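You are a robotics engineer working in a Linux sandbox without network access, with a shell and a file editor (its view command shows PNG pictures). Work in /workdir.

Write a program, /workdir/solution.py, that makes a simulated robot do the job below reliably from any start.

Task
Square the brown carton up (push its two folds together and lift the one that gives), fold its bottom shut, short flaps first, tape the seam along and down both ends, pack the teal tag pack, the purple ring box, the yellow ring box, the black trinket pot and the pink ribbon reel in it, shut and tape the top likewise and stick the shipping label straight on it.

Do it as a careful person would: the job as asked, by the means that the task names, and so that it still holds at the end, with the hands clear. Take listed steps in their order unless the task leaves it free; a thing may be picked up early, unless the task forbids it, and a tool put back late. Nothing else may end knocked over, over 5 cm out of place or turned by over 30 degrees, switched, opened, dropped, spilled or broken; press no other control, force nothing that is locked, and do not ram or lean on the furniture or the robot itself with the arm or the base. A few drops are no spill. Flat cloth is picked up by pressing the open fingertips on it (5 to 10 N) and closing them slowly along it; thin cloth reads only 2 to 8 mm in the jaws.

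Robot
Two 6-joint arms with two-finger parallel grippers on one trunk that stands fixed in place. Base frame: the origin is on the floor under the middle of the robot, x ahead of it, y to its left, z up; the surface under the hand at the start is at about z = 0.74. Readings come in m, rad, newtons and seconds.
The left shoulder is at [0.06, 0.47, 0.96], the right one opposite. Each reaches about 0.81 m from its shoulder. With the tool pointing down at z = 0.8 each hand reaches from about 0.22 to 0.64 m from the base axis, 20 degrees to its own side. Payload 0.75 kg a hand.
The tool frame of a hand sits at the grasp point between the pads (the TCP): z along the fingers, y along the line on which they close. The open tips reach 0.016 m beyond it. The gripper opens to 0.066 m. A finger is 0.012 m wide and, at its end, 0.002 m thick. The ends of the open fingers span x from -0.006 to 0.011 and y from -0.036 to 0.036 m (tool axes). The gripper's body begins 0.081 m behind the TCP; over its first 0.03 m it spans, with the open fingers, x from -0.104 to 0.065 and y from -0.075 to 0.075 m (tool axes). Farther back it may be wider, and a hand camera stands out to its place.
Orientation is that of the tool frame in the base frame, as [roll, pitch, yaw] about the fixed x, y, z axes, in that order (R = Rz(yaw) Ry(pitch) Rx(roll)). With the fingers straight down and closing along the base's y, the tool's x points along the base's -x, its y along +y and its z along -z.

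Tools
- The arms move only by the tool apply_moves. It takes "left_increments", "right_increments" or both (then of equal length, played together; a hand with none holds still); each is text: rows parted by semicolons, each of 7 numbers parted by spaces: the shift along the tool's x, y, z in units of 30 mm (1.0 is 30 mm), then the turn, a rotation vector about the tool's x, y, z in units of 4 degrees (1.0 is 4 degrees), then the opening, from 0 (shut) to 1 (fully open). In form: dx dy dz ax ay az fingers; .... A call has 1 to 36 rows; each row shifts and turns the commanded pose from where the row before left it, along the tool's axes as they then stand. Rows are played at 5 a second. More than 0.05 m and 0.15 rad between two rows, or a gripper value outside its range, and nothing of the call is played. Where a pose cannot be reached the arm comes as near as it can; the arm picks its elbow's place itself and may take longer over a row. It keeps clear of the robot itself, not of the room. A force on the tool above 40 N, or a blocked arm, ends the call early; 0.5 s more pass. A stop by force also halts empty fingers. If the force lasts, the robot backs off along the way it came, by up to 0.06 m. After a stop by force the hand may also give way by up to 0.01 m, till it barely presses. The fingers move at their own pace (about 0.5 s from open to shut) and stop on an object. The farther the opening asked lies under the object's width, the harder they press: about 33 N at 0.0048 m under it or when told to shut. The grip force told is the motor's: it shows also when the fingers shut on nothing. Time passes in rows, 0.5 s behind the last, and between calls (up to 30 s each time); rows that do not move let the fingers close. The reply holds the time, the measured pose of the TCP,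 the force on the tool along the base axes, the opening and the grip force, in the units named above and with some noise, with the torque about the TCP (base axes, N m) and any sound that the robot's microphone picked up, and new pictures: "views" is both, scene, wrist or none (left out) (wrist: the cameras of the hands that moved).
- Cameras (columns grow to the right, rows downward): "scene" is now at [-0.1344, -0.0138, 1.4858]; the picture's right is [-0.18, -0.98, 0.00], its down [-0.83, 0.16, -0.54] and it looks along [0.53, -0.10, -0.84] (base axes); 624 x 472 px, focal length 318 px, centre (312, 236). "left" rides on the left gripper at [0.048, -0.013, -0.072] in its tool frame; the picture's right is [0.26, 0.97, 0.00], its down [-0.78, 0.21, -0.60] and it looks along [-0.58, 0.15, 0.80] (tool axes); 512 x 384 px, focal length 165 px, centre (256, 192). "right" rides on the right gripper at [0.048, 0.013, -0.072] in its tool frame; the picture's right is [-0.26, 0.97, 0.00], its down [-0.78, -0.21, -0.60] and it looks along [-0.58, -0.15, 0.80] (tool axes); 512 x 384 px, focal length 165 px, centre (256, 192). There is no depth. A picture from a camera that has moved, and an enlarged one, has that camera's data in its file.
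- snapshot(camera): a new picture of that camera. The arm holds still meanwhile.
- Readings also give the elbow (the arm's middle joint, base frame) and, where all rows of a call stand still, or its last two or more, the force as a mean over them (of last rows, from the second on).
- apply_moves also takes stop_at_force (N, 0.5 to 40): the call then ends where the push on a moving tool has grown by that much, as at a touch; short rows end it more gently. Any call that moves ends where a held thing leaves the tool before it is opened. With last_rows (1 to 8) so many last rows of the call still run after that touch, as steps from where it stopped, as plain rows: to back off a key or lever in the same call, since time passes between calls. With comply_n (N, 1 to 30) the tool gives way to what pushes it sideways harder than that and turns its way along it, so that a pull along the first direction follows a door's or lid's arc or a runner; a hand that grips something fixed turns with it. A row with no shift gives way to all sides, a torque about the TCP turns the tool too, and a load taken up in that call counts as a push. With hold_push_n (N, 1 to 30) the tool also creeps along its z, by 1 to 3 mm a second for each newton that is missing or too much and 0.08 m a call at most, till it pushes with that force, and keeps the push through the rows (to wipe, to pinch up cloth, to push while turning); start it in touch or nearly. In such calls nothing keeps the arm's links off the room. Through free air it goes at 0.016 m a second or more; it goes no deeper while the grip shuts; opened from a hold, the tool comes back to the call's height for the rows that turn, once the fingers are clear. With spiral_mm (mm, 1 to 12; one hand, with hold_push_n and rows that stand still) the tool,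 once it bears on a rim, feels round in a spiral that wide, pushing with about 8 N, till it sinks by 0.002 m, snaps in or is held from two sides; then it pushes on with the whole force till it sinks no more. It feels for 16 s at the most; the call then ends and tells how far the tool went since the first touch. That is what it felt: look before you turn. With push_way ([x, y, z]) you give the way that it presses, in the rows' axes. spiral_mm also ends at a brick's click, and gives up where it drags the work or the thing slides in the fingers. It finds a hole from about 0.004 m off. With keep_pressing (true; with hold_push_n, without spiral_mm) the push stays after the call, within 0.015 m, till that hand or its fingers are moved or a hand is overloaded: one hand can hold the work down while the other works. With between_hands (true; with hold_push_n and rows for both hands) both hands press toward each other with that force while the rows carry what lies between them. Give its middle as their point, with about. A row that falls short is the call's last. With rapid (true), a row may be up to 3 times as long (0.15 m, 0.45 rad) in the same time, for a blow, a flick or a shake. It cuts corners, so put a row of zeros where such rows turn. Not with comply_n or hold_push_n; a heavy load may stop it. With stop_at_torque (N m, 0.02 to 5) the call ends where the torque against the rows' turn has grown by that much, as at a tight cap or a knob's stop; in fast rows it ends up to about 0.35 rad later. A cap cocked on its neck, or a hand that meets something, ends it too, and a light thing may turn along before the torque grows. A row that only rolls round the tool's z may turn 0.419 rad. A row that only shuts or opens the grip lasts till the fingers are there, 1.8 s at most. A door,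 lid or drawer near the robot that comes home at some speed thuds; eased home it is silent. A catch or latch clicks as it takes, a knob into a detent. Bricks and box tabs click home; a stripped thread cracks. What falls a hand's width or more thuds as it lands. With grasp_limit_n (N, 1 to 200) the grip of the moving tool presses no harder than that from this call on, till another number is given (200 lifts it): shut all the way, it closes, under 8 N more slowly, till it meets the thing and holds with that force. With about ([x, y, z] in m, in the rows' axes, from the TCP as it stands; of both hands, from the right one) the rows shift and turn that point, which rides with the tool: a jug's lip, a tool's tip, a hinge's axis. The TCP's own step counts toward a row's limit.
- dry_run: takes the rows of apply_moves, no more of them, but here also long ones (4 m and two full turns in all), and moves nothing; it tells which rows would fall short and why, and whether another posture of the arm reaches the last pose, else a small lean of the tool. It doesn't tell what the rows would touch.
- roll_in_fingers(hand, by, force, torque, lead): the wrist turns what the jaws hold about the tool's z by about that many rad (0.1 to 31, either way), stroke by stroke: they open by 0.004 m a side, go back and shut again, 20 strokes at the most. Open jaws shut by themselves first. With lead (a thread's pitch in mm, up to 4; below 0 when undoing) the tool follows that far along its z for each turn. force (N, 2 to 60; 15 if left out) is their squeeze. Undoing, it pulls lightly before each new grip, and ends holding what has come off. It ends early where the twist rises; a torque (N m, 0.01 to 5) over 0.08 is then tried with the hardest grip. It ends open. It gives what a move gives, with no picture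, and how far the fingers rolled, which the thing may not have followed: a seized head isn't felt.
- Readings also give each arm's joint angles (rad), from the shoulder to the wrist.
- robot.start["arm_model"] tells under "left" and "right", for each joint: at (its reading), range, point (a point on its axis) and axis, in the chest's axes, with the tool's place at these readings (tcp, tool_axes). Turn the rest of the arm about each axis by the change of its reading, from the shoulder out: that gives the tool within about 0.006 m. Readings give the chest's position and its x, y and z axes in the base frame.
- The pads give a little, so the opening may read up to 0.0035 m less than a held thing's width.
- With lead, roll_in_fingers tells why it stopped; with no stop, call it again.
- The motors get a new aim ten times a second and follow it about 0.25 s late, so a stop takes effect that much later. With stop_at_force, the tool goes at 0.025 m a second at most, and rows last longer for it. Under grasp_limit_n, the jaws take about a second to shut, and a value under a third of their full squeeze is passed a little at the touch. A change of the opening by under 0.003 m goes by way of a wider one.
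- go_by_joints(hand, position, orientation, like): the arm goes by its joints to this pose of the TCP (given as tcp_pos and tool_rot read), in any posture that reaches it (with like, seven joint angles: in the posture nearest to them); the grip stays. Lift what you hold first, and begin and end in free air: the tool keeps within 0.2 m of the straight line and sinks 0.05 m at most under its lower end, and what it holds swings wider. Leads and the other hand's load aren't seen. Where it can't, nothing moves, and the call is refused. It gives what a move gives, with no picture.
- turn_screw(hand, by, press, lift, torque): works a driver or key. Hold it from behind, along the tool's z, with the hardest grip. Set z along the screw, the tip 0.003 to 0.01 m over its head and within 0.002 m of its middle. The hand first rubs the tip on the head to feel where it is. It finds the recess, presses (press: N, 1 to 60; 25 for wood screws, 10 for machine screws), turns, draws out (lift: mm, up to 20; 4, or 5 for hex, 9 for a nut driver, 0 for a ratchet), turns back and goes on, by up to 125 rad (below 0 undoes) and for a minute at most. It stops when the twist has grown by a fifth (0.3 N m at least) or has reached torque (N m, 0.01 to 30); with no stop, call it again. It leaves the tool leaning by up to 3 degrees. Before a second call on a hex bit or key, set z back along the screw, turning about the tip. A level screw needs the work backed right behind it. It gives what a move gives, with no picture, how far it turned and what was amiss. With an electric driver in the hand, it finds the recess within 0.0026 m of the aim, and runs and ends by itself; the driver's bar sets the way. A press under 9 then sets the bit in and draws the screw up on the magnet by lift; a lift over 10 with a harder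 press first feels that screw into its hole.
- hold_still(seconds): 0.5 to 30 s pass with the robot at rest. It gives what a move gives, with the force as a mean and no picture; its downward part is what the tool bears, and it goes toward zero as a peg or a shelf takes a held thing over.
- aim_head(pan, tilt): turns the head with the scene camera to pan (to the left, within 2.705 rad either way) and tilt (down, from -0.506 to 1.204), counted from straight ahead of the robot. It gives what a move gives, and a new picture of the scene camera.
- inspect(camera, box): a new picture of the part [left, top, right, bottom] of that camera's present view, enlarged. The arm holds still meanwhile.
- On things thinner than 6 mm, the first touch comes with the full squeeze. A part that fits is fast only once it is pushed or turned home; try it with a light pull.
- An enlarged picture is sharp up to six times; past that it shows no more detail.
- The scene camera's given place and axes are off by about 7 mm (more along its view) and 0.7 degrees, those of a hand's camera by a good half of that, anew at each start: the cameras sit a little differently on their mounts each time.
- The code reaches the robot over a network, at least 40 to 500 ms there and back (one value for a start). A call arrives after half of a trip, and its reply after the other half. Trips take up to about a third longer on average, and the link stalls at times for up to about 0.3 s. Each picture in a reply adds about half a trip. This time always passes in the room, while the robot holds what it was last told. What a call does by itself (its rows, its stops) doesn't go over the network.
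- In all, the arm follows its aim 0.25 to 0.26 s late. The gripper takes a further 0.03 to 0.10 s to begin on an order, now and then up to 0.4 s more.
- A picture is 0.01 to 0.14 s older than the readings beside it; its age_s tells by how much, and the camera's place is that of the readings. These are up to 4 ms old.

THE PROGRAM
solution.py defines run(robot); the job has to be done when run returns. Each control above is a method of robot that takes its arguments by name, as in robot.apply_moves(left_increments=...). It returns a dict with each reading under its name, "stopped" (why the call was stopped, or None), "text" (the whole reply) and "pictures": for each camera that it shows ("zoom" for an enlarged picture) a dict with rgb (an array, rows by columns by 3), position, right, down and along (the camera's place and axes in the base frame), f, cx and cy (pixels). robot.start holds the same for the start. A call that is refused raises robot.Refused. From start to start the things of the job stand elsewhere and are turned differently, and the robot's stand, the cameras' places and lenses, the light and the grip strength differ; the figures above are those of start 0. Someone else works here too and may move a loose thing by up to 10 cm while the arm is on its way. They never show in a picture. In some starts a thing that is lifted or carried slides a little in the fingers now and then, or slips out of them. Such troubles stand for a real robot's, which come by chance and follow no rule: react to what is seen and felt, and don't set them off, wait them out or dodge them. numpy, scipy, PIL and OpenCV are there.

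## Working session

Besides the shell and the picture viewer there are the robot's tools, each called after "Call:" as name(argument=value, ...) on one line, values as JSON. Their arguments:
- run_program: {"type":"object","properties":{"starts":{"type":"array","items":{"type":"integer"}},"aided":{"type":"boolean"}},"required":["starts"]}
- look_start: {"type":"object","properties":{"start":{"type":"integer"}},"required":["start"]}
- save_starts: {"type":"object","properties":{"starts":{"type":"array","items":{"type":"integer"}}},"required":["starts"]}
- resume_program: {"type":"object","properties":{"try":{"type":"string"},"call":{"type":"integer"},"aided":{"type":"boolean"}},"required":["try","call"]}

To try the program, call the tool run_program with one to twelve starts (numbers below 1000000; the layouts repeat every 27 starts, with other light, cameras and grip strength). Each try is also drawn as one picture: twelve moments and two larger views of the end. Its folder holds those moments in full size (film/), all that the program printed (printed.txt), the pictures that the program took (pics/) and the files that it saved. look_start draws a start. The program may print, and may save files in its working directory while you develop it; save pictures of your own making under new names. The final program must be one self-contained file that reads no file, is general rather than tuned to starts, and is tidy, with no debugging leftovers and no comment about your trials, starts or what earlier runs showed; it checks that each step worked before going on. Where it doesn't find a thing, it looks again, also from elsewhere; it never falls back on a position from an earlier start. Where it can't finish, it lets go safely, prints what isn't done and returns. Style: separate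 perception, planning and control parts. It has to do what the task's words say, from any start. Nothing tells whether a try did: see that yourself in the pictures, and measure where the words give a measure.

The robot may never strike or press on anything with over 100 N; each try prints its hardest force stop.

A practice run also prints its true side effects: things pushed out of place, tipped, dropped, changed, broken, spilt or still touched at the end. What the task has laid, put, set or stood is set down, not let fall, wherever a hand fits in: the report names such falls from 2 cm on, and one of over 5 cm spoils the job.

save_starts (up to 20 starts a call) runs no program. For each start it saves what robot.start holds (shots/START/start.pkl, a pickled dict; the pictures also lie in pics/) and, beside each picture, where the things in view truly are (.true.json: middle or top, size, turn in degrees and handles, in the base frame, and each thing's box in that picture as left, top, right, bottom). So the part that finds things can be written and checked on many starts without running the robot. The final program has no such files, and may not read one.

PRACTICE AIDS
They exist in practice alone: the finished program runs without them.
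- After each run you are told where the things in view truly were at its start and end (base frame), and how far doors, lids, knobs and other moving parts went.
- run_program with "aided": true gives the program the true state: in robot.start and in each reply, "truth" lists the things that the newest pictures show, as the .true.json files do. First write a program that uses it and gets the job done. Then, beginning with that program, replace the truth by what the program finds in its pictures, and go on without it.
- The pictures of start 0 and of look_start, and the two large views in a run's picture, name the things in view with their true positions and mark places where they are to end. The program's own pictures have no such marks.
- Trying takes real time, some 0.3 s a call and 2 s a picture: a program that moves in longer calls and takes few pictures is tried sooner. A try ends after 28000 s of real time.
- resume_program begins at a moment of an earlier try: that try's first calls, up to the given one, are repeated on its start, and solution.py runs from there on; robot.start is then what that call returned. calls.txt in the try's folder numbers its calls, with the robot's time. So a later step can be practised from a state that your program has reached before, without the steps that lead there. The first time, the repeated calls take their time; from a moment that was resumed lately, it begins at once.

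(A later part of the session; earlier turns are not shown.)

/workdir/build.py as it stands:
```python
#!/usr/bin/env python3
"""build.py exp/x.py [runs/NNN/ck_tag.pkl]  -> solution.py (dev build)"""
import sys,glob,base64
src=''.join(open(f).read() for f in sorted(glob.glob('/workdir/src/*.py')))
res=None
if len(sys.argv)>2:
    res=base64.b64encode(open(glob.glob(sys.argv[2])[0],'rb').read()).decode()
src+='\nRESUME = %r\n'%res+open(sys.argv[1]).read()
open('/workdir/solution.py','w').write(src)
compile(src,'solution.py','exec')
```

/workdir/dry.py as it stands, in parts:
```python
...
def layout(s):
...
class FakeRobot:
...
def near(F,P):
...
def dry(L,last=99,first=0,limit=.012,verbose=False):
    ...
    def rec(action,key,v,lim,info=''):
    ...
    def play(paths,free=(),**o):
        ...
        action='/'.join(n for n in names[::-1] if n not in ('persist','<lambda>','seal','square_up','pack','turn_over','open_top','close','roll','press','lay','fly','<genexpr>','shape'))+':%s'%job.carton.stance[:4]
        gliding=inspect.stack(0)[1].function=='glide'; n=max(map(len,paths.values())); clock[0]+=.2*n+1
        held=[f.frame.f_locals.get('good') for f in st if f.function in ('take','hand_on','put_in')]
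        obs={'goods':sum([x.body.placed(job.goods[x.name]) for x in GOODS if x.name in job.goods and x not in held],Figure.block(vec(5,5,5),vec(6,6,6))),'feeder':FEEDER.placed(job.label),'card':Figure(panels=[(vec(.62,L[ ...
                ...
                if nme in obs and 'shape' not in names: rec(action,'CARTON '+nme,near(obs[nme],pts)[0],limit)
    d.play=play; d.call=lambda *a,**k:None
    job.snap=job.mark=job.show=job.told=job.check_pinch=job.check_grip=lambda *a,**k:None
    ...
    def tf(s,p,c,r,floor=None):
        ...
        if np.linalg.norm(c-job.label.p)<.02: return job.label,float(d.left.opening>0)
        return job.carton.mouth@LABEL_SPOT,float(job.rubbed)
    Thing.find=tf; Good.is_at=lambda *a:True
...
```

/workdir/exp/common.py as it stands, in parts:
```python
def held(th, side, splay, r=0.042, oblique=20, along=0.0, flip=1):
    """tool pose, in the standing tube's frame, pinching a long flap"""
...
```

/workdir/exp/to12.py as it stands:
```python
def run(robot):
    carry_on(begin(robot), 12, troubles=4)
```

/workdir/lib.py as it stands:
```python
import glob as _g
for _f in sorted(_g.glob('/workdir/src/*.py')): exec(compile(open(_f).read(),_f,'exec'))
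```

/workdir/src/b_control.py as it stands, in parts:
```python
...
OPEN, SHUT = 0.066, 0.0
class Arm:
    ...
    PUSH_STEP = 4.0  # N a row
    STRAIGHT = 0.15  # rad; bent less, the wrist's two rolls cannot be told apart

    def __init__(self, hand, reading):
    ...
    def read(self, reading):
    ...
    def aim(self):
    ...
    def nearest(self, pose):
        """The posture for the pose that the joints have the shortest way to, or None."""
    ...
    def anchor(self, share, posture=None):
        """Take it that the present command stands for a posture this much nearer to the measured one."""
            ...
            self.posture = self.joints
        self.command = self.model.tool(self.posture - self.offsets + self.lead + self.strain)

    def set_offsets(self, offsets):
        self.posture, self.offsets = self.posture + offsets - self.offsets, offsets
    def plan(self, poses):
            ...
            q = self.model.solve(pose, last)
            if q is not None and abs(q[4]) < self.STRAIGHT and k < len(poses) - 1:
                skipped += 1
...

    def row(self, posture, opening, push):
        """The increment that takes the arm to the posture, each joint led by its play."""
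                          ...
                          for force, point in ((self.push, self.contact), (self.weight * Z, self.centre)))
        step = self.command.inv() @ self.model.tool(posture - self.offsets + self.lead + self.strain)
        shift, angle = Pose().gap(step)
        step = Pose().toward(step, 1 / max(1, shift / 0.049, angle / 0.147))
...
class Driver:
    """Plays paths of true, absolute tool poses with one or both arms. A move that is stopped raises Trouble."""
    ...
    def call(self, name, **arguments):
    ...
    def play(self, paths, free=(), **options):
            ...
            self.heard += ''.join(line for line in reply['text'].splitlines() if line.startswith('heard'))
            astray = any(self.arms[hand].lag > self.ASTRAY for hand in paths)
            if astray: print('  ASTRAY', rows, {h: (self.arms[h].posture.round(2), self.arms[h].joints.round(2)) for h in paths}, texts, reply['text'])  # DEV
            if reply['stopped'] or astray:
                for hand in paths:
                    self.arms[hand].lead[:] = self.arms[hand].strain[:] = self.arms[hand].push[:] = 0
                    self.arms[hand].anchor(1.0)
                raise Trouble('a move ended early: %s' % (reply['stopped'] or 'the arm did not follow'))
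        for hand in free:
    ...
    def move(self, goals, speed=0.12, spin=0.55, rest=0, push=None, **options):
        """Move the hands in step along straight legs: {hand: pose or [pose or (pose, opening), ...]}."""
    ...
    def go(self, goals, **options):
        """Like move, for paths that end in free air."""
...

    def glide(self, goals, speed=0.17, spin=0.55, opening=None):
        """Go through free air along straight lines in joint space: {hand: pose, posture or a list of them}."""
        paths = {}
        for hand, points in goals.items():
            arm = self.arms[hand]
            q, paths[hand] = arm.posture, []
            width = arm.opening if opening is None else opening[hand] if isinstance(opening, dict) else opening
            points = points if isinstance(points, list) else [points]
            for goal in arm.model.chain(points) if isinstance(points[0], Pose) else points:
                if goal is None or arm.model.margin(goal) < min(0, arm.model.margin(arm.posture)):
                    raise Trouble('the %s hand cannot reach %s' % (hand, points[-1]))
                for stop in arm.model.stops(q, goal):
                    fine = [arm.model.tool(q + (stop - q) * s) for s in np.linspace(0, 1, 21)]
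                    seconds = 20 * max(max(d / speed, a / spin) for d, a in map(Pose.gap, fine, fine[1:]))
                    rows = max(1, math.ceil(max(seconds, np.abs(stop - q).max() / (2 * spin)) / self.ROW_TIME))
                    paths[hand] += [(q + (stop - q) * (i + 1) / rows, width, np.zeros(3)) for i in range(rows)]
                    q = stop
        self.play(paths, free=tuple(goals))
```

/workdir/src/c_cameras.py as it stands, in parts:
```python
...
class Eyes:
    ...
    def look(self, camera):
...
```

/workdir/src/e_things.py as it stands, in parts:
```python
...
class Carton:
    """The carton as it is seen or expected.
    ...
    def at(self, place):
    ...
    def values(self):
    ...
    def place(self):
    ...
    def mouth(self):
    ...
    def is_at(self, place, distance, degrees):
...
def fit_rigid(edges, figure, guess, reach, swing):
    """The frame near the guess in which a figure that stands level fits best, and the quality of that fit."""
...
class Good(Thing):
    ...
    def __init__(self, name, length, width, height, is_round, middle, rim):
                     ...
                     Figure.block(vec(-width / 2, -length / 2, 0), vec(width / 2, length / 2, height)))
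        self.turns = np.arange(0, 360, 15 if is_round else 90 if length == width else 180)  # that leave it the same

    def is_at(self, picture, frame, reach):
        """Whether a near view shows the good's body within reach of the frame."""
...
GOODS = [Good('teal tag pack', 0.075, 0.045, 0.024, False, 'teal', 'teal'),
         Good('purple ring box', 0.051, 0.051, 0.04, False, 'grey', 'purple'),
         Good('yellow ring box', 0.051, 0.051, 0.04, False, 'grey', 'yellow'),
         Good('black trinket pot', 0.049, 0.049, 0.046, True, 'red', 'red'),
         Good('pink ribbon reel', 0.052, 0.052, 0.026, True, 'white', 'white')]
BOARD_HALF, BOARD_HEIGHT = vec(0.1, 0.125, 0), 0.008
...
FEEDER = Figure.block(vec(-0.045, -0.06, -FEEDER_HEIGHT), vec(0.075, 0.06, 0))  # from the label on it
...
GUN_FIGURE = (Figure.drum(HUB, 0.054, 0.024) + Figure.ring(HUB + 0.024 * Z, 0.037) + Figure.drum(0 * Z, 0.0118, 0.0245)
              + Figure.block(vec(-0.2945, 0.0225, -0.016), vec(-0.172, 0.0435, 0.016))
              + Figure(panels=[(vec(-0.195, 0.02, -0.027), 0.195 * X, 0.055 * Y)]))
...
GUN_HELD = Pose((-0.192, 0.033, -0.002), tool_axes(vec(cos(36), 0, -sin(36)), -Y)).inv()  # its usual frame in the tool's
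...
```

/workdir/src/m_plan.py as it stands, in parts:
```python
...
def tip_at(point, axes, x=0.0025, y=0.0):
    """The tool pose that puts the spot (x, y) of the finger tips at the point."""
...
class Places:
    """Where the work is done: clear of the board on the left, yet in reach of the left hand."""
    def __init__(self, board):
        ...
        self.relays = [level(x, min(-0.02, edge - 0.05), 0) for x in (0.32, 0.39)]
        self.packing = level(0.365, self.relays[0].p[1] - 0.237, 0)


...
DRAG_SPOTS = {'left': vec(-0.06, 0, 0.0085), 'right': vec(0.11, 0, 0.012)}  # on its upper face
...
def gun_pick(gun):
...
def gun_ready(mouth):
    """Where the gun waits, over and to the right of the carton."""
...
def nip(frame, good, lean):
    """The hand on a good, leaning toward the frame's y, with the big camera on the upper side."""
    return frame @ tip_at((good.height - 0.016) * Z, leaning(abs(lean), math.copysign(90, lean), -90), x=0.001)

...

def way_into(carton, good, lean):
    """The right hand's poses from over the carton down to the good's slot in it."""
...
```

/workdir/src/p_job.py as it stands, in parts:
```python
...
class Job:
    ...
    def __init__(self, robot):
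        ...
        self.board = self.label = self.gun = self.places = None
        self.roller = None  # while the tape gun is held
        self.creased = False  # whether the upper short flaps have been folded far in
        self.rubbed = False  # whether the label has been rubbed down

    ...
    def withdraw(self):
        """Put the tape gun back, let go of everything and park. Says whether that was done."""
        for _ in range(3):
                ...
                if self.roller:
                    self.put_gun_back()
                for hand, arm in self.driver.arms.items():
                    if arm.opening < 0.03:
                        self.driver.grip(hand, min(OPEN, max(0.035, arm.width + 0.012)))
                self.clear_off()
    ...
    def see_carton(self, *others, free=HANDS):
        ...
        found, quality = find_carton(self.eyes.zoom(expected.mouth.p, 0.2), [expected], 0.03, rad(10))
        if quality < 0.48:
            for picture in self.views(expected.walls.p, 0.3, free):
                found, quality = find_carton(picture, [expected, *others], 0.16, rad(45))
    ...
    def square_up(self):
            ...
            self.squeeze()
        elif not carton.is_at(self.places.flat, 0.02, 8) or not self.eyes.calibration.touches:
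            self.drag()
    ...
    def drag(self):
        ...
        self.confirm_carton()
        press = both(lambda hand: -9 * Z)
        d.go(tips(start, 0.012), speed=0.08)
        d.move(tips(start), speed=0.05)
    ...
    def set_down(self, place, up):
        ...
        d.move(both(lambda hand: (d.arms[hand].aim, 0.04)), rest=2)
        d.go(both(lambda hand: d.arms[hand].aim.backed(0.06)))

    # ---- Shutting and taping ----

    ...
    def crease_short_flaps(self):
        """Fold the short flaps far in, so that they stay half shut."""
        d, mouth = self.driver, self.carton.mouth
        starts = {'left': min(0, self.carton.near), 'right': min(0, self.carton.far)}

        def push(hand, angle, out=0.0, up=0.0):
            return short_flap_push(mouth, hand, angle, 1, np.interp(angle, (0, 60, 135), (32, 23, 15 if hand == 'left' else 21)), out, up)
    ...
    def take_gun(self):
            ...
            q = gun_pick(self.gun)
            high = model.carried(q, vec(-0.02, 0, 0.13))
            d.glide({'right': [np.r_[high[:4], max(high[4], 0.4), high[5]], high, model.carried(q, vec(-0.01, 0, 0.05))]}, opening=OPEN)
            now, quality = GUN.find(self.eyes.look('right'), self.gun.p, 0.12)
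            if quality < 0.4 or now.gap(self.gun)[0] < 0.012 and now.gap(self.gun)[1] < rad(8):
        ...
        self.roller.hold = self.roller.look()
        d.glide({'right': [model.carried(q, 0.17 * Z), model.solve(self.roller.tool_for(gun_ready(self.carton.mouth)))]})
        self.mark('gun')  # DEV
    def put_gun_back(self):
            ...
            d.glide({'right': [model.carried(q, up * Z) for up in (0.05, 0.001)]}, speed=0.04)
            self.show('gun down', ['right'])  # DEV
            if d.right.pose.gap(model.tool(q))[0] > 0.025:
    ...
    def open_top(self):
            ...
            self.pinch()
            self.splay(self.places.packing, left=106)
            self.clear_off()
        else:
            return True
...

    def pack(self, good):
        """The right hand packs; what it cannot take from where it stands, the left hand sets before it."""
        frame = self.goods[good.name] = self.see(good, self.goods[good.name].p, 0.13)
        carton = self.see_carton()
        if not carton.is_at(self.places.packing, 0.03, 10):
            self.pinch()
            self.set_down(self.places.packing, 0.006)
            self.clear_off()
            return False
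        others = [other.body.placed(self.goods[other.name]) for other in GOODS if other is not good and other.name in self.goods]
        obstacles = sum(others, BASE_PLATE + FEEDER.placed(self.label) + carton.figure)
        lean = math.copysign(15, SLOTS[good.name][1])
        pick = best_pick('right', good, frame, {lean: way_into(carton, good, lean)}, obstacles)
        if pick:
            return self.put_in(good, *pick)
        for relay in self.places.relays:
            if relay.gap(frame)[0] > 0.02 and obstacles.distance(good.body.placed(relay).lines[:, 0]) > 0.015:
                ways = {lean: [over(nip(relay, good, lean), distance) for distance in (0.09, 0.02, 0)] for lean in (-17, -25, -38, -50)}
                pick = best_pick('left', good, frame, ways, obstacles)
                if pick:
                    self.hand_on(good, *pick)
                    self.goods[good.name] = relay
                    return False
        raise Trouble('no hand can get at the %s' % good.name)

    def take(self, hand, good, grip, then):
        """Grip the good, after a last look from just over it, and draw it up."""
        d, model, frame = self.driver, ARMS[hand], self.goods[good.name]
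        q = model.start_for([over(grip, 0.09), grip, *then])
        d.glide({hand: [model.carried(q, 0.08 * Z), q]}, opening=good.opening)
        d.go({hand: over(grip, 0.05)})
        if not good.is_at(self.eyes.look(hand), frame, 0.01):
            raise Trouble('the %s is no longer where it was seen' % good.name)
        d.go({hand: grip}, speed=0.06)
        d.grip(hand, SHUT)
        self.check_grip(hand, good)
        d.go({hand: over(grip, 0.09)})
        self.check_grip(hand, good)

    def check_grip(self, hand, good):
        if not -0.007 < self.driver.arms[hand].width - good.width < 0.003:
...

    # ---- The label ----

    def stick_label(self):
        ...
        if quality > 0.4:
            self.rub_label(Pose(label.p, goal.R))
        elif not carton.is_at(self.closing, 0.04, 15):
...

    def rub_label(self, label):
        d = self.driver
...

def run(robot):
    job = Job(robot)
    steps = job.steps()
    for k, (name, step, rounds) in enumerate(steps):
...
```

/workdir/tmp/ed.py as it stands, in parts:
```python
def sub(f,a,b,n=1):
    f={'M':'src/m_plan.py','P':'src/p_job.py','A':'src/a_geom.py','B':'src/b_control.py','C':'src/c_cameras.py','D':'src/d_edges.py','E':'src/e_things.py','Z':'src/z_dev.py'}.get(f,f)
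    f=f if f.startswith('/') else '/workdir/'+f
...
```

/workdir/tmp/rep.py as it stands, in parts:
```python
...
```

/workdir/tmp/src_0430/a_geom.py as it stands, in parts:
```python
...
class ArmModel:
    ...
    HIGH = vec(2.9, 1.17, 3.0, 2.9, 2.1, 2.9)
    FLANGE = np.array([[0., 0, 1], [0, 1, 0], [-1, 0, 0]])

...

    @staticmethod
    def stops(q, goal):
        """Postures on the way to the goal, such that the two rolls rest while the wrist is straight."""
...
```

```bash
cd /workdir && cp -r src tmp/src_0545
python3 - <<'EOF'
import sys; sys.path.insert(0,'tmp')
from ed import *
between('A','    @staticmethod\n    def stops(','\n\nARMS =','''    def legs(self, q, goal):
        """The way to the goal, as (posture, whether the wrist straightens on the way to it). Only its bend changes then."""
        if abs(q[4] - goal[4]) < 0.1 or q[4] * goal[4] > 0 and abs(goal[4]) > min(self.STRAIGHT, abs(q[4])):
            return [(goal, False)]
        before = q + (goal - q) * min(1, q[4] / (q[4] - goal[4]))
        after = before.copy()
        before[4], after[4] = np.clip((q[4], goal[4]), -0.3, 0.3)
        return [(before, False), (after, True), (goal, False)]
''')
sub('A',"    FLANGE = np","    STRAIGHT = 0.15  # rad; bent less, the wrist's two rolls cannot be told apart\n    FLANGE = np")
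sub('B',"    STRAIGHT = 0.15  # rad; bent less, the wrist's two rolls cannot be told apart\n","")
sub('B',"abs(q[4]) < self.STRAIGHT","abs(q[4]) < self.model.STRAIGHT")
sub('B',"""        self.command = self.model.tool(self.posture - self.offsets + self.lead + self.strain)

""","""        self.command = self.model.tool(self.told(self.posture))

    def told(self, posture):
        \"\"\"The joint angles that the motors have to be told for a posture.\"\"\"
        return posture - self.offsets + self.lead + self.strain

""")
sub('B',"self.model.tool(posture - self.offsets + self.lead + self.strain)\n        shift","self.model.tool(self.told(posture))\n        shift")
sub('B',"""    def row(self, posture, opening, push):""","""    def route(self, points):
        \"\"\"The legs (see ArmModel.legs) through poses or postures; raises where one is out of reach.\"\"\"
        legs = [(self.posture, False)]
        for goal in self.model.chain(points) if isinstance(points[0], Pose) else points:
            if goal is None or self.model.margin(goal) < min(0, self.model.margin(self.posture)):
                raise Trouble('the %s hand cannot reach %s' % (self.hand, points[-1]))
            legs += self.model.legs(legs[-1][0], goal)
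        return legs[1:]

    def row(self, posture, opening, push):""")
sub('B',"""            astray = any(self.arms[hand].lag > self.ASTRAY for hand in paths)
""","""            astray = 'out of reach' in reply['text'] or any(self.arms[hand].lag > self.ASTRAY for hand in paths)
""")
sub('B',"""            if astray: print('  ASTRAY', rows, {h: (self.arms[h].posture.round(2), self.arms[h].joints.round(2)) for h in paths}, texts, reply['text'])  # DEV""",
"""            if astray or reply['stopped']: print('  ASTRAY #%d' % DEV['n'], rows, {h: (self.arms[h].posture.round(2), self.arms[h].joints.round(2), self.arms[h].pose.p.round(3), self.arms[h].force) for h in paths}, [l for l in reply['text'].splitlines() if 'reach' in l], [f.name + str(f.lineno) for f in __import__('traceback').extract_stack()[-5:-1]])  # DEV""")
sub('B',"""                for hand in paths:
                    self.arms[hand].lead[:] = self.arms[hand].strain[:] = self.arms[hand].push[:] = 0
                    self.arms[hand].anchor(1.0)
                raise""","""                for hand in paths:
                    self.arms[hand].halt()
                raise""")
sub('B',"""    def set_offsets(""","""    def halt(self):
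        \"\"\"Take it that the motors are told to stay where they are, as after a stop.\"\"\"
        self.lead, self.strain, self.push = np.zeros(6), np.zeros(6), np.zeros(3)
        self.anchor(1.0)

    def set_offsets(""")
s=open('src/b_control.py').read()
i=s.index('    def glide(')
s=s[:i]+'''    def glide(self, goals, speed=0.17, spin=0.55, opening=None):
        """Go through free air along straight lines in joint space: {hand: pose, posture or a list of them}."""
        routes = {hand: self.arms[hand].route(points if isinstance(points, list) else [points]) for hand, points in goals.items()}
        while any(routes.values()):
            paths = {}
            for hand, route in routes.items():
                arm = self.arms[hand]
                if route and route[0][1]:
                    self.swing(hand, route.pop(0)[0])
                width = arm.opening if opening is None else opening[hand] if isinstance(opening, dict) else opening
                q = arm.posture
                while route and not route[0][1]:
                    stop = route.pop(0)[0]
                    fine = [arm.model.tool(q + (stop - q) * s) for s in np.linspace(0, 1, 21)]
                    seconds = 20 * max(max(d / speed, a / spin) for d, a in map(Pose.gap, fine, fine[1:]))
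                    rows = max(1, math.ceil(max(seconds, np.abs(stop - q).max() / (2 * spin)) / self.ROW_TIME))
                    paths.setdefault(hand, []).extend((q + (stop - q) * (i + 1) / rows, width, np.zeros(3)) for i in range(rows))
                    q = stop
            self.play(paths, free=tuple(paths))

    def swing(self, hand, posture):
        """Go to a posture by the robot's own joint move, which unlike rows can take the wrist through the straight."""
        arm = self.arms[hand]
        joints = arm.told(posture)
        pose = arm.model.tool(joints)
        reply = self.call('go_by_joints', hand=hand, position=pose.p.tolist(), like=arm.model.to_reading(joints),
                          orientation=Rotation.from_matrix(pose.R).as_euler('xyz').tolist())
        if reply['stopped']:
            arm.halt()
            raise Trouble('a move ended early: %s' % reply['stopped'])
        arm.anchor(1.0)
'''
open('src/b_control.py','w').write(s)

# ---- perception ----
between('E','    def is_at(self, picture, frame, reach):','\n\nGOODS =','''    def is_at(self, picture, frame, reach, least):
        """Whether a near view shows the good's body within reach of the frame, with a fit of at least that quality."""
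        found, quality = fit_rigid(Edges(picture), self.body, frame, reach, rad(10))
        keep(picture, 'g%04d' % DEV['n']) if DEV['pics'] else 0; note_thing(self, found, quality, 0); print('   off', (frame.local(found.p) * 1000).round())  # DEV
        return quality > least and found.gap(frame)[0] < reach
''')
sub('E',"""        self.turns = np""","""        self.plain_fit = 0.36 if is_round else 0.43 if length == width else 0.53  # more than its body fits where it isn't
        self.turns = np""")

# ---- planning ----
sub('M',"""        self.packing = level(0.365, self.relays[0].p[1] - 0.237, 0)
""","""        self.spare = [level(*board.at(x, y, 0)[:2], 0, TABLE + BOARD_HEIGHT) for x in (-0.06, 0, 0.06) for y in (-0.085, -0.03, 0.03, 0.085)]
        self.packing = level(0.365, self.relays[0].p[1] - 0.237, 0)

    def is_laid_out(self, sheet):
        \"\"\"Whether the lying carton has its middle and its right fold at the work place.\"\"\"
        return all(np.linalg.norm(sheet.at(x * X) - self.flat.at(x * X)) < reach for x, reach in ((0, 0.02), (0.26, 0.025)))

    def gun_shift(self, gun):
        \"\"\"How far the tape gun has to be moved to let the right hand work at the right fold.\"\"\"
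        fold = self.flat.at(0.3, -0.015, 0)
        return next((-aside * Y for aside in (0, 0.03) if np.linalg.norm(gun.p - aside * Y - fold) > 0.105), -0.05 * Y)
""")
sub('M',"""    return frame @ tip_at((good.height - 0.016) * Z, leaning""","""    height = max(good.height - 0.016, 0.008 + 0.008 * sin(abs(lean)))
    return frame @ tip_at(height * Z, leaning""")

# ---- job ----
sub('P',"""        self.roller = None  # while the tape gun is held
""","""        self.gun_aside = np.zeros(3)  # how far the tape gun has been laid out of the way
        self.roller = None  # while the tape gun is held
        self.held = None  # while a good is held: the hand, the good and the grip that it was taken with
        self.doubted = None  # where the last look before a grip did not show the good
""")
sub('P','''        """Put the tape gun back, let go of everything and park. Says whether that was done."""''','''        """Put back what is held, let go of the carton and park. Says whether that was done."""''')
sub('P',"""                    self.put_gun_back()
                for hand""","""                    self.put_gun_back()
                if self.held:
                    self.put_good_back()
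                for hand""")
sub('P',"        if quality < 0.48:\n","        if quality < 0.52 or not found.is_at(expected.place, 0.025, 12):\n")
sub('P',"""        elif not carton.is_at(self.places.flat, 0.02, 8) or not self.eyes.calibration.touches:""","""        elif self.places.gun_shift(self.gun).any() and not self.gun_aside.any():
            self.take_gun()
            self.put_gun_back(self.places.gun_shift(self.gun))
        elif not self.places.is_laid_out(carton.place) or not self.eyes.calibration.touches:""")
sub('P',"""        press = both(lambda hand: -9 * Z)
""","""        ways = both(lambda hand: np.linalg.norm(goal.at(DRAG_SPOTS[hand]) - start.at(DRAG_SPOTS[hand])) + 0.005, leans)
        press = both(lambda hand: -(4 + 9 * ways[hand] / max(ways.values())) * Z, leans)
""")
sub('P',"""        d.go(both(lambda hand: d.arms[hand].aim.backed(0.06)))
""","""        d.go(both(lambda hand: d.arms[hand].aim.backed(0.06)))
        self.clear_off()
""")
sub('P',"""            self.splay(self.places.packing, left=106)
            self.clear_off()
""","""            self.splay(self.places.packing, left=106)
""")
sub('P',"""        starts = {'left': min(0, self.carton.near), 'right': min(0, self.carton.far)}
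""","""        starts = both(lambda hand: -40) if self.carton.stance == 'upright' else {'left': 0, 'right': min(0, self.carton.far)}
""")
sub('P',"""            high = model.carried(q, vec(-0.02, 0, 0.13))
            d.glide({'right': [np.r_[high[:4], max(high[4], 0.4), high[5]], high, model.carried(q, vec(-0.01, 0, 0.05))]}, opening=OPEN)
""","""            high = model.carried(q, vec(-0.02, 0, 0.13))
            d.glide({'right': [np.r_[high[:4], max(high[4], 0.3), high[5]], high, model.carried(q, vec(-0.01, 0, 0.05))]}, opening=OPEN)
""")
between('P',"""        d.glide({'right': [model.carried(q, 0.17 * Z), model.solve(""","""            self.show('gun down'""","""
    def put_gun_back(self, aside=0 * Z):
        d, model = self.driver, ARMS['right']
        if d.right.width > 0.015:
            self.gun, self.gun_aside = self.gun.shifted(aside - self.gun_aside), aside
            q = gun_pick(self.gun)
            if d.right.aim.gap(model.tool(q))[0] > 0.16:
                if self.carton.mouth.local(d.right.aim.at(self.roller.hold.p))[1] > -0.1:
                    self.roller.lift_off()
                self.clear_off(['left'])
                d.glide({'right': [model.solve(self.roller.tool_for(gun_ready(self.carton.mouth))), model.carried(q, 0.17 * Z)]})
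            d.glide({'right': model.carried(q, 0.1 * Z)})
            d.glide({'right': [model.carried(q, up * Z) for up in (0.05, 0.001)]}, speed=0.04)
""")
sub('P',"""        d, mouth = self.driver, self.carton.mouth
        self.take_gun()
        roller = self.roller
""","""        d, model, mouth = self.driver, ARMS['right'], self.carton.mouth
        self.take_gun()
        roller = self.roller
        d.glide({'right': [model.carried(gun_pick(self.gun), 0.17 * Z), model.solve(roller.tool_for(gun_ready(mouth)))]})
        self.mark('gun')  # DEV
""")
between('P','    def pack(self, good):','    # ---- The label ----','''    def pack(self, good):
        """The right hand packs; what it cannot take from where it stands, the left hand sets before it."""
        frame = self.see_good(good)
        carton = self.see_carton()
        if not carton.is_at(self.places.packing, 0.03, 10):
            self.pinch()
            self.set_down(self.places.packing, 0.006)
            return False
        lean = math.copysign(15, SLOTS[good.name][1])
        pick = best_pick('right', good, frame, {lean: way_into(carton, good, lean)}, self.obstacles(good))
        if pick:
            return self.put_in(good, *pick)
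        if not self.move_good(good, self.places.relays) and not self.make_room(good):
            raise Trouble('no hand can get at the %s' % good.name)
        return False

    def see_good(self, good):
        self.goods[good.name] = self.see(good, self.goods[good.name].p, 0.13)
        return self.goods[good.name]

    def others(self, good):
        return [other for other in GOODS if other is not good and other.name in self.goods]

    def obstacles(self, good):
        return sum((other.body.placed(self.goods[other.name]) for other in self.others(good)),
                   BASE_PLATE + FEEDER.placed(self.label) + self.carton.figure)

    def make_room(self, good):
        """Set one of the good's nearest neighbours on a spare spot. Says whether that was done."""
        frame = self.goods[good.name]
        for other in sorted(self.others(good), key=lambda other: self.see_good(other).gap(frame)[0])[:2]:
            obstacles = self.obstacles(other)
            spots = [spot for spot in self.places.spare if spot.gap(frame)[0] > 0.1]
            if self.move_good(other, sorted(spots, key=lambda spot: -obstacles.distance(other.body.placed(spot).lines[:, 0]))):
                return True
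        return False

    def move_good(self, good, spots):
        """With the left hand, set the good on the first of the spots that is free. Says whether that was done."""
        d, frame, obstacles = self.driver, self.goods[good.name], self.obstacles(good)
        for spot in spots:
            ways = ways_down(good, spot, obstacles) if spot.gap(frame)[0] > 0.02 else {}
            pick = best_pick('left', good, frame, ways, obstacles)
            if pick:
                grip, way = pick
                self.take('left', good, grip, way)
                d.go({'left': way[:2]})
                self.check_grip()
                d.move({'left': way[2]}, speed=0.05)
                self.let_go(spot, OPEN)
                d.go({'left': way[0]})
                self.clear_off(['left'])
                return True
        return False

    def take(self, hand, good, grip, then):
        """Grip the good, after a last look from just over it, and draw it up."""
        d, model, frame = self.driver, ARMS[hand], self.goods[good.name]
        q = model.start_for([over(grip, 0.09), grip, *then])
        d.glide({hand: [model.carried(q, 0.08 * Z), q]}, opening=good.opening)
        d.go({hand: over(grip, 0.05)})
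        seen_twice = self.doubted is not None and self.doubted.gap(frame)[0] < 0.005
        if not good.is_at(self.eyes.look(hand), frame, 0.012, 0.3 if seen_twice else good.plain_fit):
            self.doubted = frame
            raise Trouble('the %s is no longer where it was seen' % good.name)
        d.go({hand: grip}, speed=0.06)
        d.grip(hand, SHUT)
        self.held = hand, good, grip
        self.check_grip()
        d.go({hand: over(grip, 0.09)})
        self.check_grip()

    def is_gripped(self):
        hand, good, _ = self.held
        return -0.007 < self.driver.arms[hand].width - good.width < 0.003

    def check_grip(self):
        if not self.is_gripped():
            raise Trouble('the %s is not in the fingers' % self.held[1].name)

    def let_go(self, frame, opening):
        hand, good, _ = self.held
        self.goods[good.name], self.held = frame, None
        self.driver.grip(hand, opening)

    def put_good_back(self):
        """Set the held good down where it was taken; if it has slipped out, it's to be looked for under the hand."""
        d, (hand, good, grip) = self.driver, self.held
        arm = d.arms[hand]
        print('  BACK', hand, good.name, arm.width, arm.pose, T(good.name))  # DEV
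        if arm.width < 0.01:
            return self.let_go(level(*arm.pose.p[:2], 0), good.opening)
        if np.linalg.norm((arm.aim.p - grip.p)[:2]) > 0.03:
            d.go({hand: arm.aim.shifted(max(0, (0.95 if hand == 'right' else 0.86) - arm.aim.p[2]) * Z)})
            d.glide({hand: arm.nearest(over(grip, 0.09))})
        d.move({hand: grip}, speed=0.06)
        self.let_go(self.goods[good.name], OPEN)

    def put_in(self, good, grip, way):
        d, model = self.driver, ARMS['right']
        self.take('right', good, grip, [])
        d.glide({'right': [model.carried(d.right.posture, (way[0].p[2] - d.right.aim.p[2]) * Z), model.start_for(way)]})
        d.go({'right': way[1]})
        self.check_grip()
        d.move({'right': way[2:]}, speed=0.05)
        self.show('set', ['right'])  # DEV
        slot = self.carton.place @ Pose((*SLOTS[good.name][:2], 0.008))
        self.let_go(slot, d.right.width + 0.009)
        d.go({'right': way[1]})
        inside = good.is_at(self.eyes.look('right'), slot, 0.025, 0.28)
        d.go({'right': way[0]})
        self.park(['right'])
        if not inside:
            raise Trouble('the %s is not seen in the carton' % good.name)
        del self.goods[good.name]
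        return True

''')
sub('M','def way_into(','''def ways_down(good, spot, obstacles):
    """For each lean with which the left hand has room to set the good on the spot, its poses on the way down."""
    if obstacles.distance(good.body.placed(spot).lines[:, 0]) < 0.015:
        return {}
    ways = {lean: [over(nip(spot, good, lean), distance) for distance in (0.09, 0.02, 0)] for lean in (-17, -25, -38, -50)}
    return {lean: way for lean, way in ways.items() if obstacles.distance(way[-1].at(hand_outline(OPEN))) > 0.003}


def way_into(''')
between('P','    def rub_label(self, label):','\n\ndef run(','''    def press_label(self, label):
        """Dab the label down all over; rubbing would drag the carton along."""
        d = self.driver
        if not d.right.push.any():
            d.glide({'right': [label_press(label, 0.046, up) for up in (0.12, 0.05)]})
        for opening, along in ((0.02, np.linspace(0.046, -0.046, 5)), (0.054, np.linspace(-0.046, 0.046, 5))):
            for x in along:
                d.go({'right': [d.right.aim.shifted(0.012 * Z), (label_press(label, x, 0.012), opening)]}, rest=1)
                d.move({'right': label_press(label, x)}, speed=0.04)
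                d.move({'right': label_press(label, x)}, push={'right': -8 * Z}, rest=1)
            self.snap('pressed')  # DEV
        d.go({'right': d.right.aim.shifted(0.02 * Z)})
        self.pressed = True
        self.clear_off()
''')
s=open('src/p_job.py').read().replace('rub_label','press_label').replace('self.rubbed','self.pressed').replace('has been rubbed down','has been pressed down'); open('src/p_job.py','w').write(s)
s=open('dry.py').read().replace('job.rubbed','job.pressed').replace("'hand_on'","'move_good'").replace("d.play=play; d.call=lambda *a,**k:None","""def swing(h,q): rec('swing '+h,'q4',0,1,np.degrees(q).round()); a=d.arms[h]; play({h:[(a.posture+(q-a.posture)*s,a.opening,0*Z) for s in np.linspace(0,1,6)]})
    d.play=play; d.swing=swing; d.call=lambda *a,**k:None""").replace("inspect.stack(0)[1].function=='glide'","inspect.stack(0)[1].function in ('glide','swing')"); open('dry.py','w').write(s)
EOF
grep -n "Halt\|'held'\|OBJ" src/z_dev.py | head; (python3 tmp/rep.py 12 3 > tmp/h3.txt 2>&1 &) ; python3 tmp/rep.py 12 5 2>&1 | cut -c1-170; sleep 8; cat tmp/h3.txt | cut -c1-170
```

```text
28:    if isinstance(x, Picture): return ('OBJ', 'Picture', plain({**vars(x), 'rgb': np.zeros(x.rgb.shape[:2] + (0,))}))
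29:    if isinstance(x, (Pose, Carton, Places, Calibration, Roller)): return ('OBJ', type(x).__name__, plain(part(x, 'driver', 'eyes', 'arm')))
34:    if isinstance(x, tuple) and len(x) == 3 and isinstance(x[0], str) and x[0] == 'OBJ':
41:class Halt(Exception): pass
45:    if not tag and LIMIT['seen'] >= LIMIT['troubles']: raise Halt()
66:    except Halt: print('NOT DONE: halted in step', DEV['step']); job.mark('end')
5 edge 0.112 t 1353
drag:lyin CARTON card 0.001  starts [5]
swing right q4 0.000 [ 52.  23. 108.  61. -17.  39.] starts [5]
bend_flap:lyin r plate 0.009 rail line241 starts [5]
shear/splay:upen l q4 0.182  starts [5]
crease_short_flaps:upen hands 0.008 line417 starts [5]
swing left q4 0.000 [ -63.   22.   91. -123.  -17.  125.] starts [5]
tape/take_gun:upen r q4 0.043  starts [5]
tape/put_gun_back:upen r q4 0.043  starts [5]
move_good/take:upri l feeder 0.010 finger line716 starts [5]
crease_short_flaps:upri hands 0.008 line417 starts [5]
tape/take_gun:upri r q4 0.043  starts [5]
tape/put_gun_back:upri GUN plate 0.012  starts [5]
tape/put_gun_back:upri r q4 0.043  starts [5]
stick_label/take_label:upri l feeder 0.000 finger line799 starts [5]
3 edge -0.005 t 1377
swing right q4 0.000 [-12. -11. 150. 132.   7.  38.] starts [3]
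take_gun:lyin r q4 0.120  starts [3]
take_gun:lyin CARTON card 0.001  starts [3]
take_gun:lyin GUN carton 0.010  starts [3]
put_gun_back:lyin CARTON card 0.001  starts [3]
drag:lyin CARTON card 0.000  starts [3]
bend_flap:lyin l joint 0.061 [-54.  64.  54. -29.  17.  36.] starts [3]
bend_flap:lyin r plate 0.009 rail line241 starts [3]
shear/splay:upen l q4 0.181  starts [3]
crease_short_flaps:upen hands 0.008 line417 starts [3]
swing left q4 0.000 [ -63.   22.   91. -123.  -17.  125.] starts [3]
tape/put_gun_back:upen r q4 0.120  starts [3]
crease_short_flaps:upri hands 0.008 line417 starts [3]
tape/take_gun:upri r q4 0.120  starts [3]
tape/put_gun_back:upri GUN plate 0.010  starts [3]
tape/put_gun_back:upri r q4 0.120  starts [3]
stick_label/take_label:upri l feeder 0.000 finger line799 starts [3]
```

```bash
cd /workdir && ./py <<'EOF'
from dry import *
model=ARMS['right']
for s in (3,5,9,10,4):
    L=layout(s); P=Places(L['board']); q=gun_pick(L['gun'])
    mouth=Carton('upright',0,0,0).at(P.closing['upright']).mouth
    r=model.solve(gun_ready(mouth)@GUN_HELD.inv()); print(s,'ready',np.degrees(r).round(),'pick',np.degrees(model.carried(q,.17*Z)).round())
    last=r
    for stop,sw in model.legs(r,model.carried(q,.17*Z)):
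        for t in np.linspace(0,1,6)[1:] if not sw else [1]:
            T_=model.tool(last+(stop-last)*t); G=GUN_FIGURE.placed(T_@GUN_HELD); pts=G.points(G.stations(.015))
            print('  ',sw,T_.p.round(2),pts.min(0).round(2),pts.max(0).round(2),'plate %.3f'%near(BASE_PLATE,pts)[0])
        last=stop
EOF
```

```text
3 ready [ 15.  -6. 101.  35.  61. -93.] pick [-11. -14. 147. 132.   7.  38.]
   False [ 0.44 -0.28  1.08] [ 0.4  -0.33  0.89] [ 0.52 -0.17  1.18] plate 0.233
   False [ 0.46 -0.31  1.08] [ 0.42 -0.39  0.94] [ 0.5  -0.13  1.15] plate 0.279
   False [ 0.48 -0.36  1.06] [ 0.43 -0.46  0.96] [ 0.56 -0.16  1.09] plate 0.304
   False [ 0.47 -0.43  1.02] [ 0.39 -0.51  0.96] [ 0.65 -0.3   1.09] plate 0.272
   False [ 0.43 -0.5   0.96] [ 0.33 -0.53  0.94] [ 0.64 -0.41  1.01] plate 0.189
   True [ 0.42 -0.52  0.94] [ 0.32 -0.57  0.91] [ 0.62 -0.44  0.97] plate 0.169
   False [ 0.42 -0.52  0.94] [ 0.32 -0.57  0.91] [ 0.62 -0.44  0.97] plate 0.169
   False [ 0.42 -0.52  0.94] [ 0.32 -0.57  0.91] [ 0.62 -0.44  0.97] plate 0.169
   False [ 0.42 -0.52  0.94] [ 0.32 -0.57  0.91] [ 0.62 -0.44  0.97] plate 0.169
   False [ 0.42 -0.52  0.94] [ 0.32 -0.57  0.91] [ 0.62 -0.44  0.97] plate 0.169
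   False [ 0.42 -0.52  0.94] [ 0.32 -0.57  0.91] [ 0.62 -0.44  0.97] plate 0.169
5 ready [ 15.  -6. 101.  35.  61. -92.] pick [   4.  -12.  143. -130.    2.  -47.]
   False [ 0.45 -0.38  1.02] [ 0.4  -0.5   0.84] [ 0.56 -0.31  1.11] plate 0.301
   False [ 0.46 -0.47  1.01] [ 0.4  -0.64  0.88] [ 0.58 -0.38  1.07] plate 0.304
   False [ 0.47 -0.51  1.01] [ 0.39 -0.69  0.96] [ 0.61 -0.43  1.06] plate 0.283
   False [ 0.47 -0.51  1.01] [ 0.38 -0.65  0.98] [ 0.64 -0.45  1.06] plate 0.256
   False [ 0.46 -0.49  0.97] [ 0.35 -0.56  0.95] [ 0.65 -0.42  1.03] plate 0.211
   True [ 0.44 -0.45  0.94] [ 0.33 -0.49  0.91] [ 0.64 -0.37  0.97] plate 0.187
   False [ 0.44 -0.45  0.94] [ 0.33 -0.49  0.91] [ 0.64 -0.37  0.97] plate 0.187
   False [ 0.44 -0.45  0.94] [ 0.33 -0.49  0.91] [ 0.64 -0.37  0.97] plate 0.187
   False [ 0.44 -0.45  0.94] [ 0.33 -0.49  0.91] [ 0.64 -0.37  0.97] plate 0.187
   False [ 0.44 -0.45  0.94] [ 0.33 -0.49  0.91] [ 0.64 -0.37  0.97] plate 0.187
   False [ 0.44 -0.45  0.94] [ 0.33 -0.49  0.91] [ 0.64 -0.37  0.97] plate 0.187
9 ready [ 15.  -6. 101.  35.  61. -92.] pick [   2.   -6.  136.  -68.    1. -110.]
   False [ 0.45 -0.34  1.03] [ 0.39 -0.44  0.83] [ 0.57 -0.3   1.12] plate 0.305
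   False [ 0.46 -0.42  0.99] [ 0.39 -0.56  0.83] [ 0.58 -0.35  1.06] plate 0.296
   False [ 0.46 -0.47  0.97] [ 0.38 -0.63  0.86] [ 0.6  -0.4   1.02] plate 0.261
   False [ 0.46 -0.5   0.95] [ 0.37 -0.64  0.89] [ 0.63 -0.44  0.99] plate 0.231
   False [ 0.45 -0.51  0.93] [ 0.35 -0.6   0.88] [ 0.65 -0.45  0.97] plate 0.199
   True [ 0.47 -0.46  0.94] [ 0.37 -0.5   0.9 ] [ 0.67 -0.38  0.97] plate 0.214
   False [ 0.47 -0.46  0.94] [ 0.37 -0.5   0.9 ] [ 0.67 -0.38  0.97] plate 0.214
   False [ 0.47 -0.46  0.94] [ 0.37 -0.5   0.9 ] [ 0.67 -0.38  0.97] plate 0.214
   False [ 0.47 -0.46  0.94] [ 0.37 -0.5   0.9 ] [ 0.67 -0.38  0.97] plate 0.214
   False [ 0.47 -0.46  0.94] [ 0.37 -0.5   0.9 ] [ 0.67 -0.38  0.97] plate 0.214
   False [ 0.47 -0.46  0.94] [ 0.37 -0.5   0.9 ] [ 0.67 -0.38  0.97] plate 0.214
10 ready [ 15.  -6. 101.  35.  61. -92.] pick [-35. -15. 152. 124.  24.  24.]
   False [ 0.45 -0.31  1.07] [ 0.41 -0.35  0.87] [ 0.53 -0.21  1.17] plate 0.238
   False [ 0.47 -0.37  1.06] [ 0.44 -0.45  0.92] [ 0.51 -0.2   1.14] plate 0.280
   False [ 0.47 -0.45  1.03] [ 0.42 -0.54  0.92] [ 0.57 -0.25  1.08] plate 0.290
   False [ 0.44 -0.54  0.99] [ 0.35 -0.61  0.92] [ 0.63 -0.41  1.04] plate 0.236
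   False [ 0.38 -0.61  0.94] [ 0.28 -0.67  0.91] [ 0.58 -0.53  0.99] plate 0.133
4 ready [ 15.  -6. 101.  35.  61. -92.] pick [  2. -13. 143. 165.   1.  15.]
   False [ 0.44 -0.25  1.1 ] [ 0.4  -0.3   0.91] [ 0.52 -0.13  1.2 ] plate 0.238
   False [ 0.46 -0.26  1.11] [ 0.42 -0.35  0.98] [ 0.51 -0.07  1.18] plate 0.305
   False [ 0.49 -0.31  1.1 ] [ 0.44 -0.41  1.01] [ 0.57 -0.11  1.13] plate 0.343
   False [ 0.49 -0.38  1.06] [ 0.41 -0.46  1.01] [ 0.66 -0.25  1.15] plate 0.305
   False [ 0.46 -0.44  0.99] [ 0.36 -0.47  0.95] [ 0.67 -0.36  1.06] plate 0.223
   True [ 0.43 -0.46  0.94] [ 0.33 -0.5   0.91] [ 0.64 -0.38  0.97] plate 0.184
   False [ 0.43 -0.46  0.94] [ 0.33 -0.5   0.91] [ 0.64 -0.38  0.97] plate 0.184
   False [ 0.43 -0.46  0.94] [ 0.33 -0.5   0.91] [ 0.64 -0.38  0.97] plate 0.184
   False [ 0.43 -0.46  0.94] [ 0.33 -0.5   0.91] [ 0.64 -0.38  0.97] plate 0.184
   False [ 0.43 -0.46  0.94] [ 0.33 -0.5   0.91] [ 0.64 -0.38  0.97] plate 0.184
   False [ 0.43 -0.46  0.94] [ 0.33 -0.5   0.91] [ 0.64 -0.38  0.97] plate 0.184
```

```bash
cd /workdir && ./build.py exp/to12.py && python3 -c "import ast;ast.parse(open('solution.py').read())"
```

```text
(no output)
```

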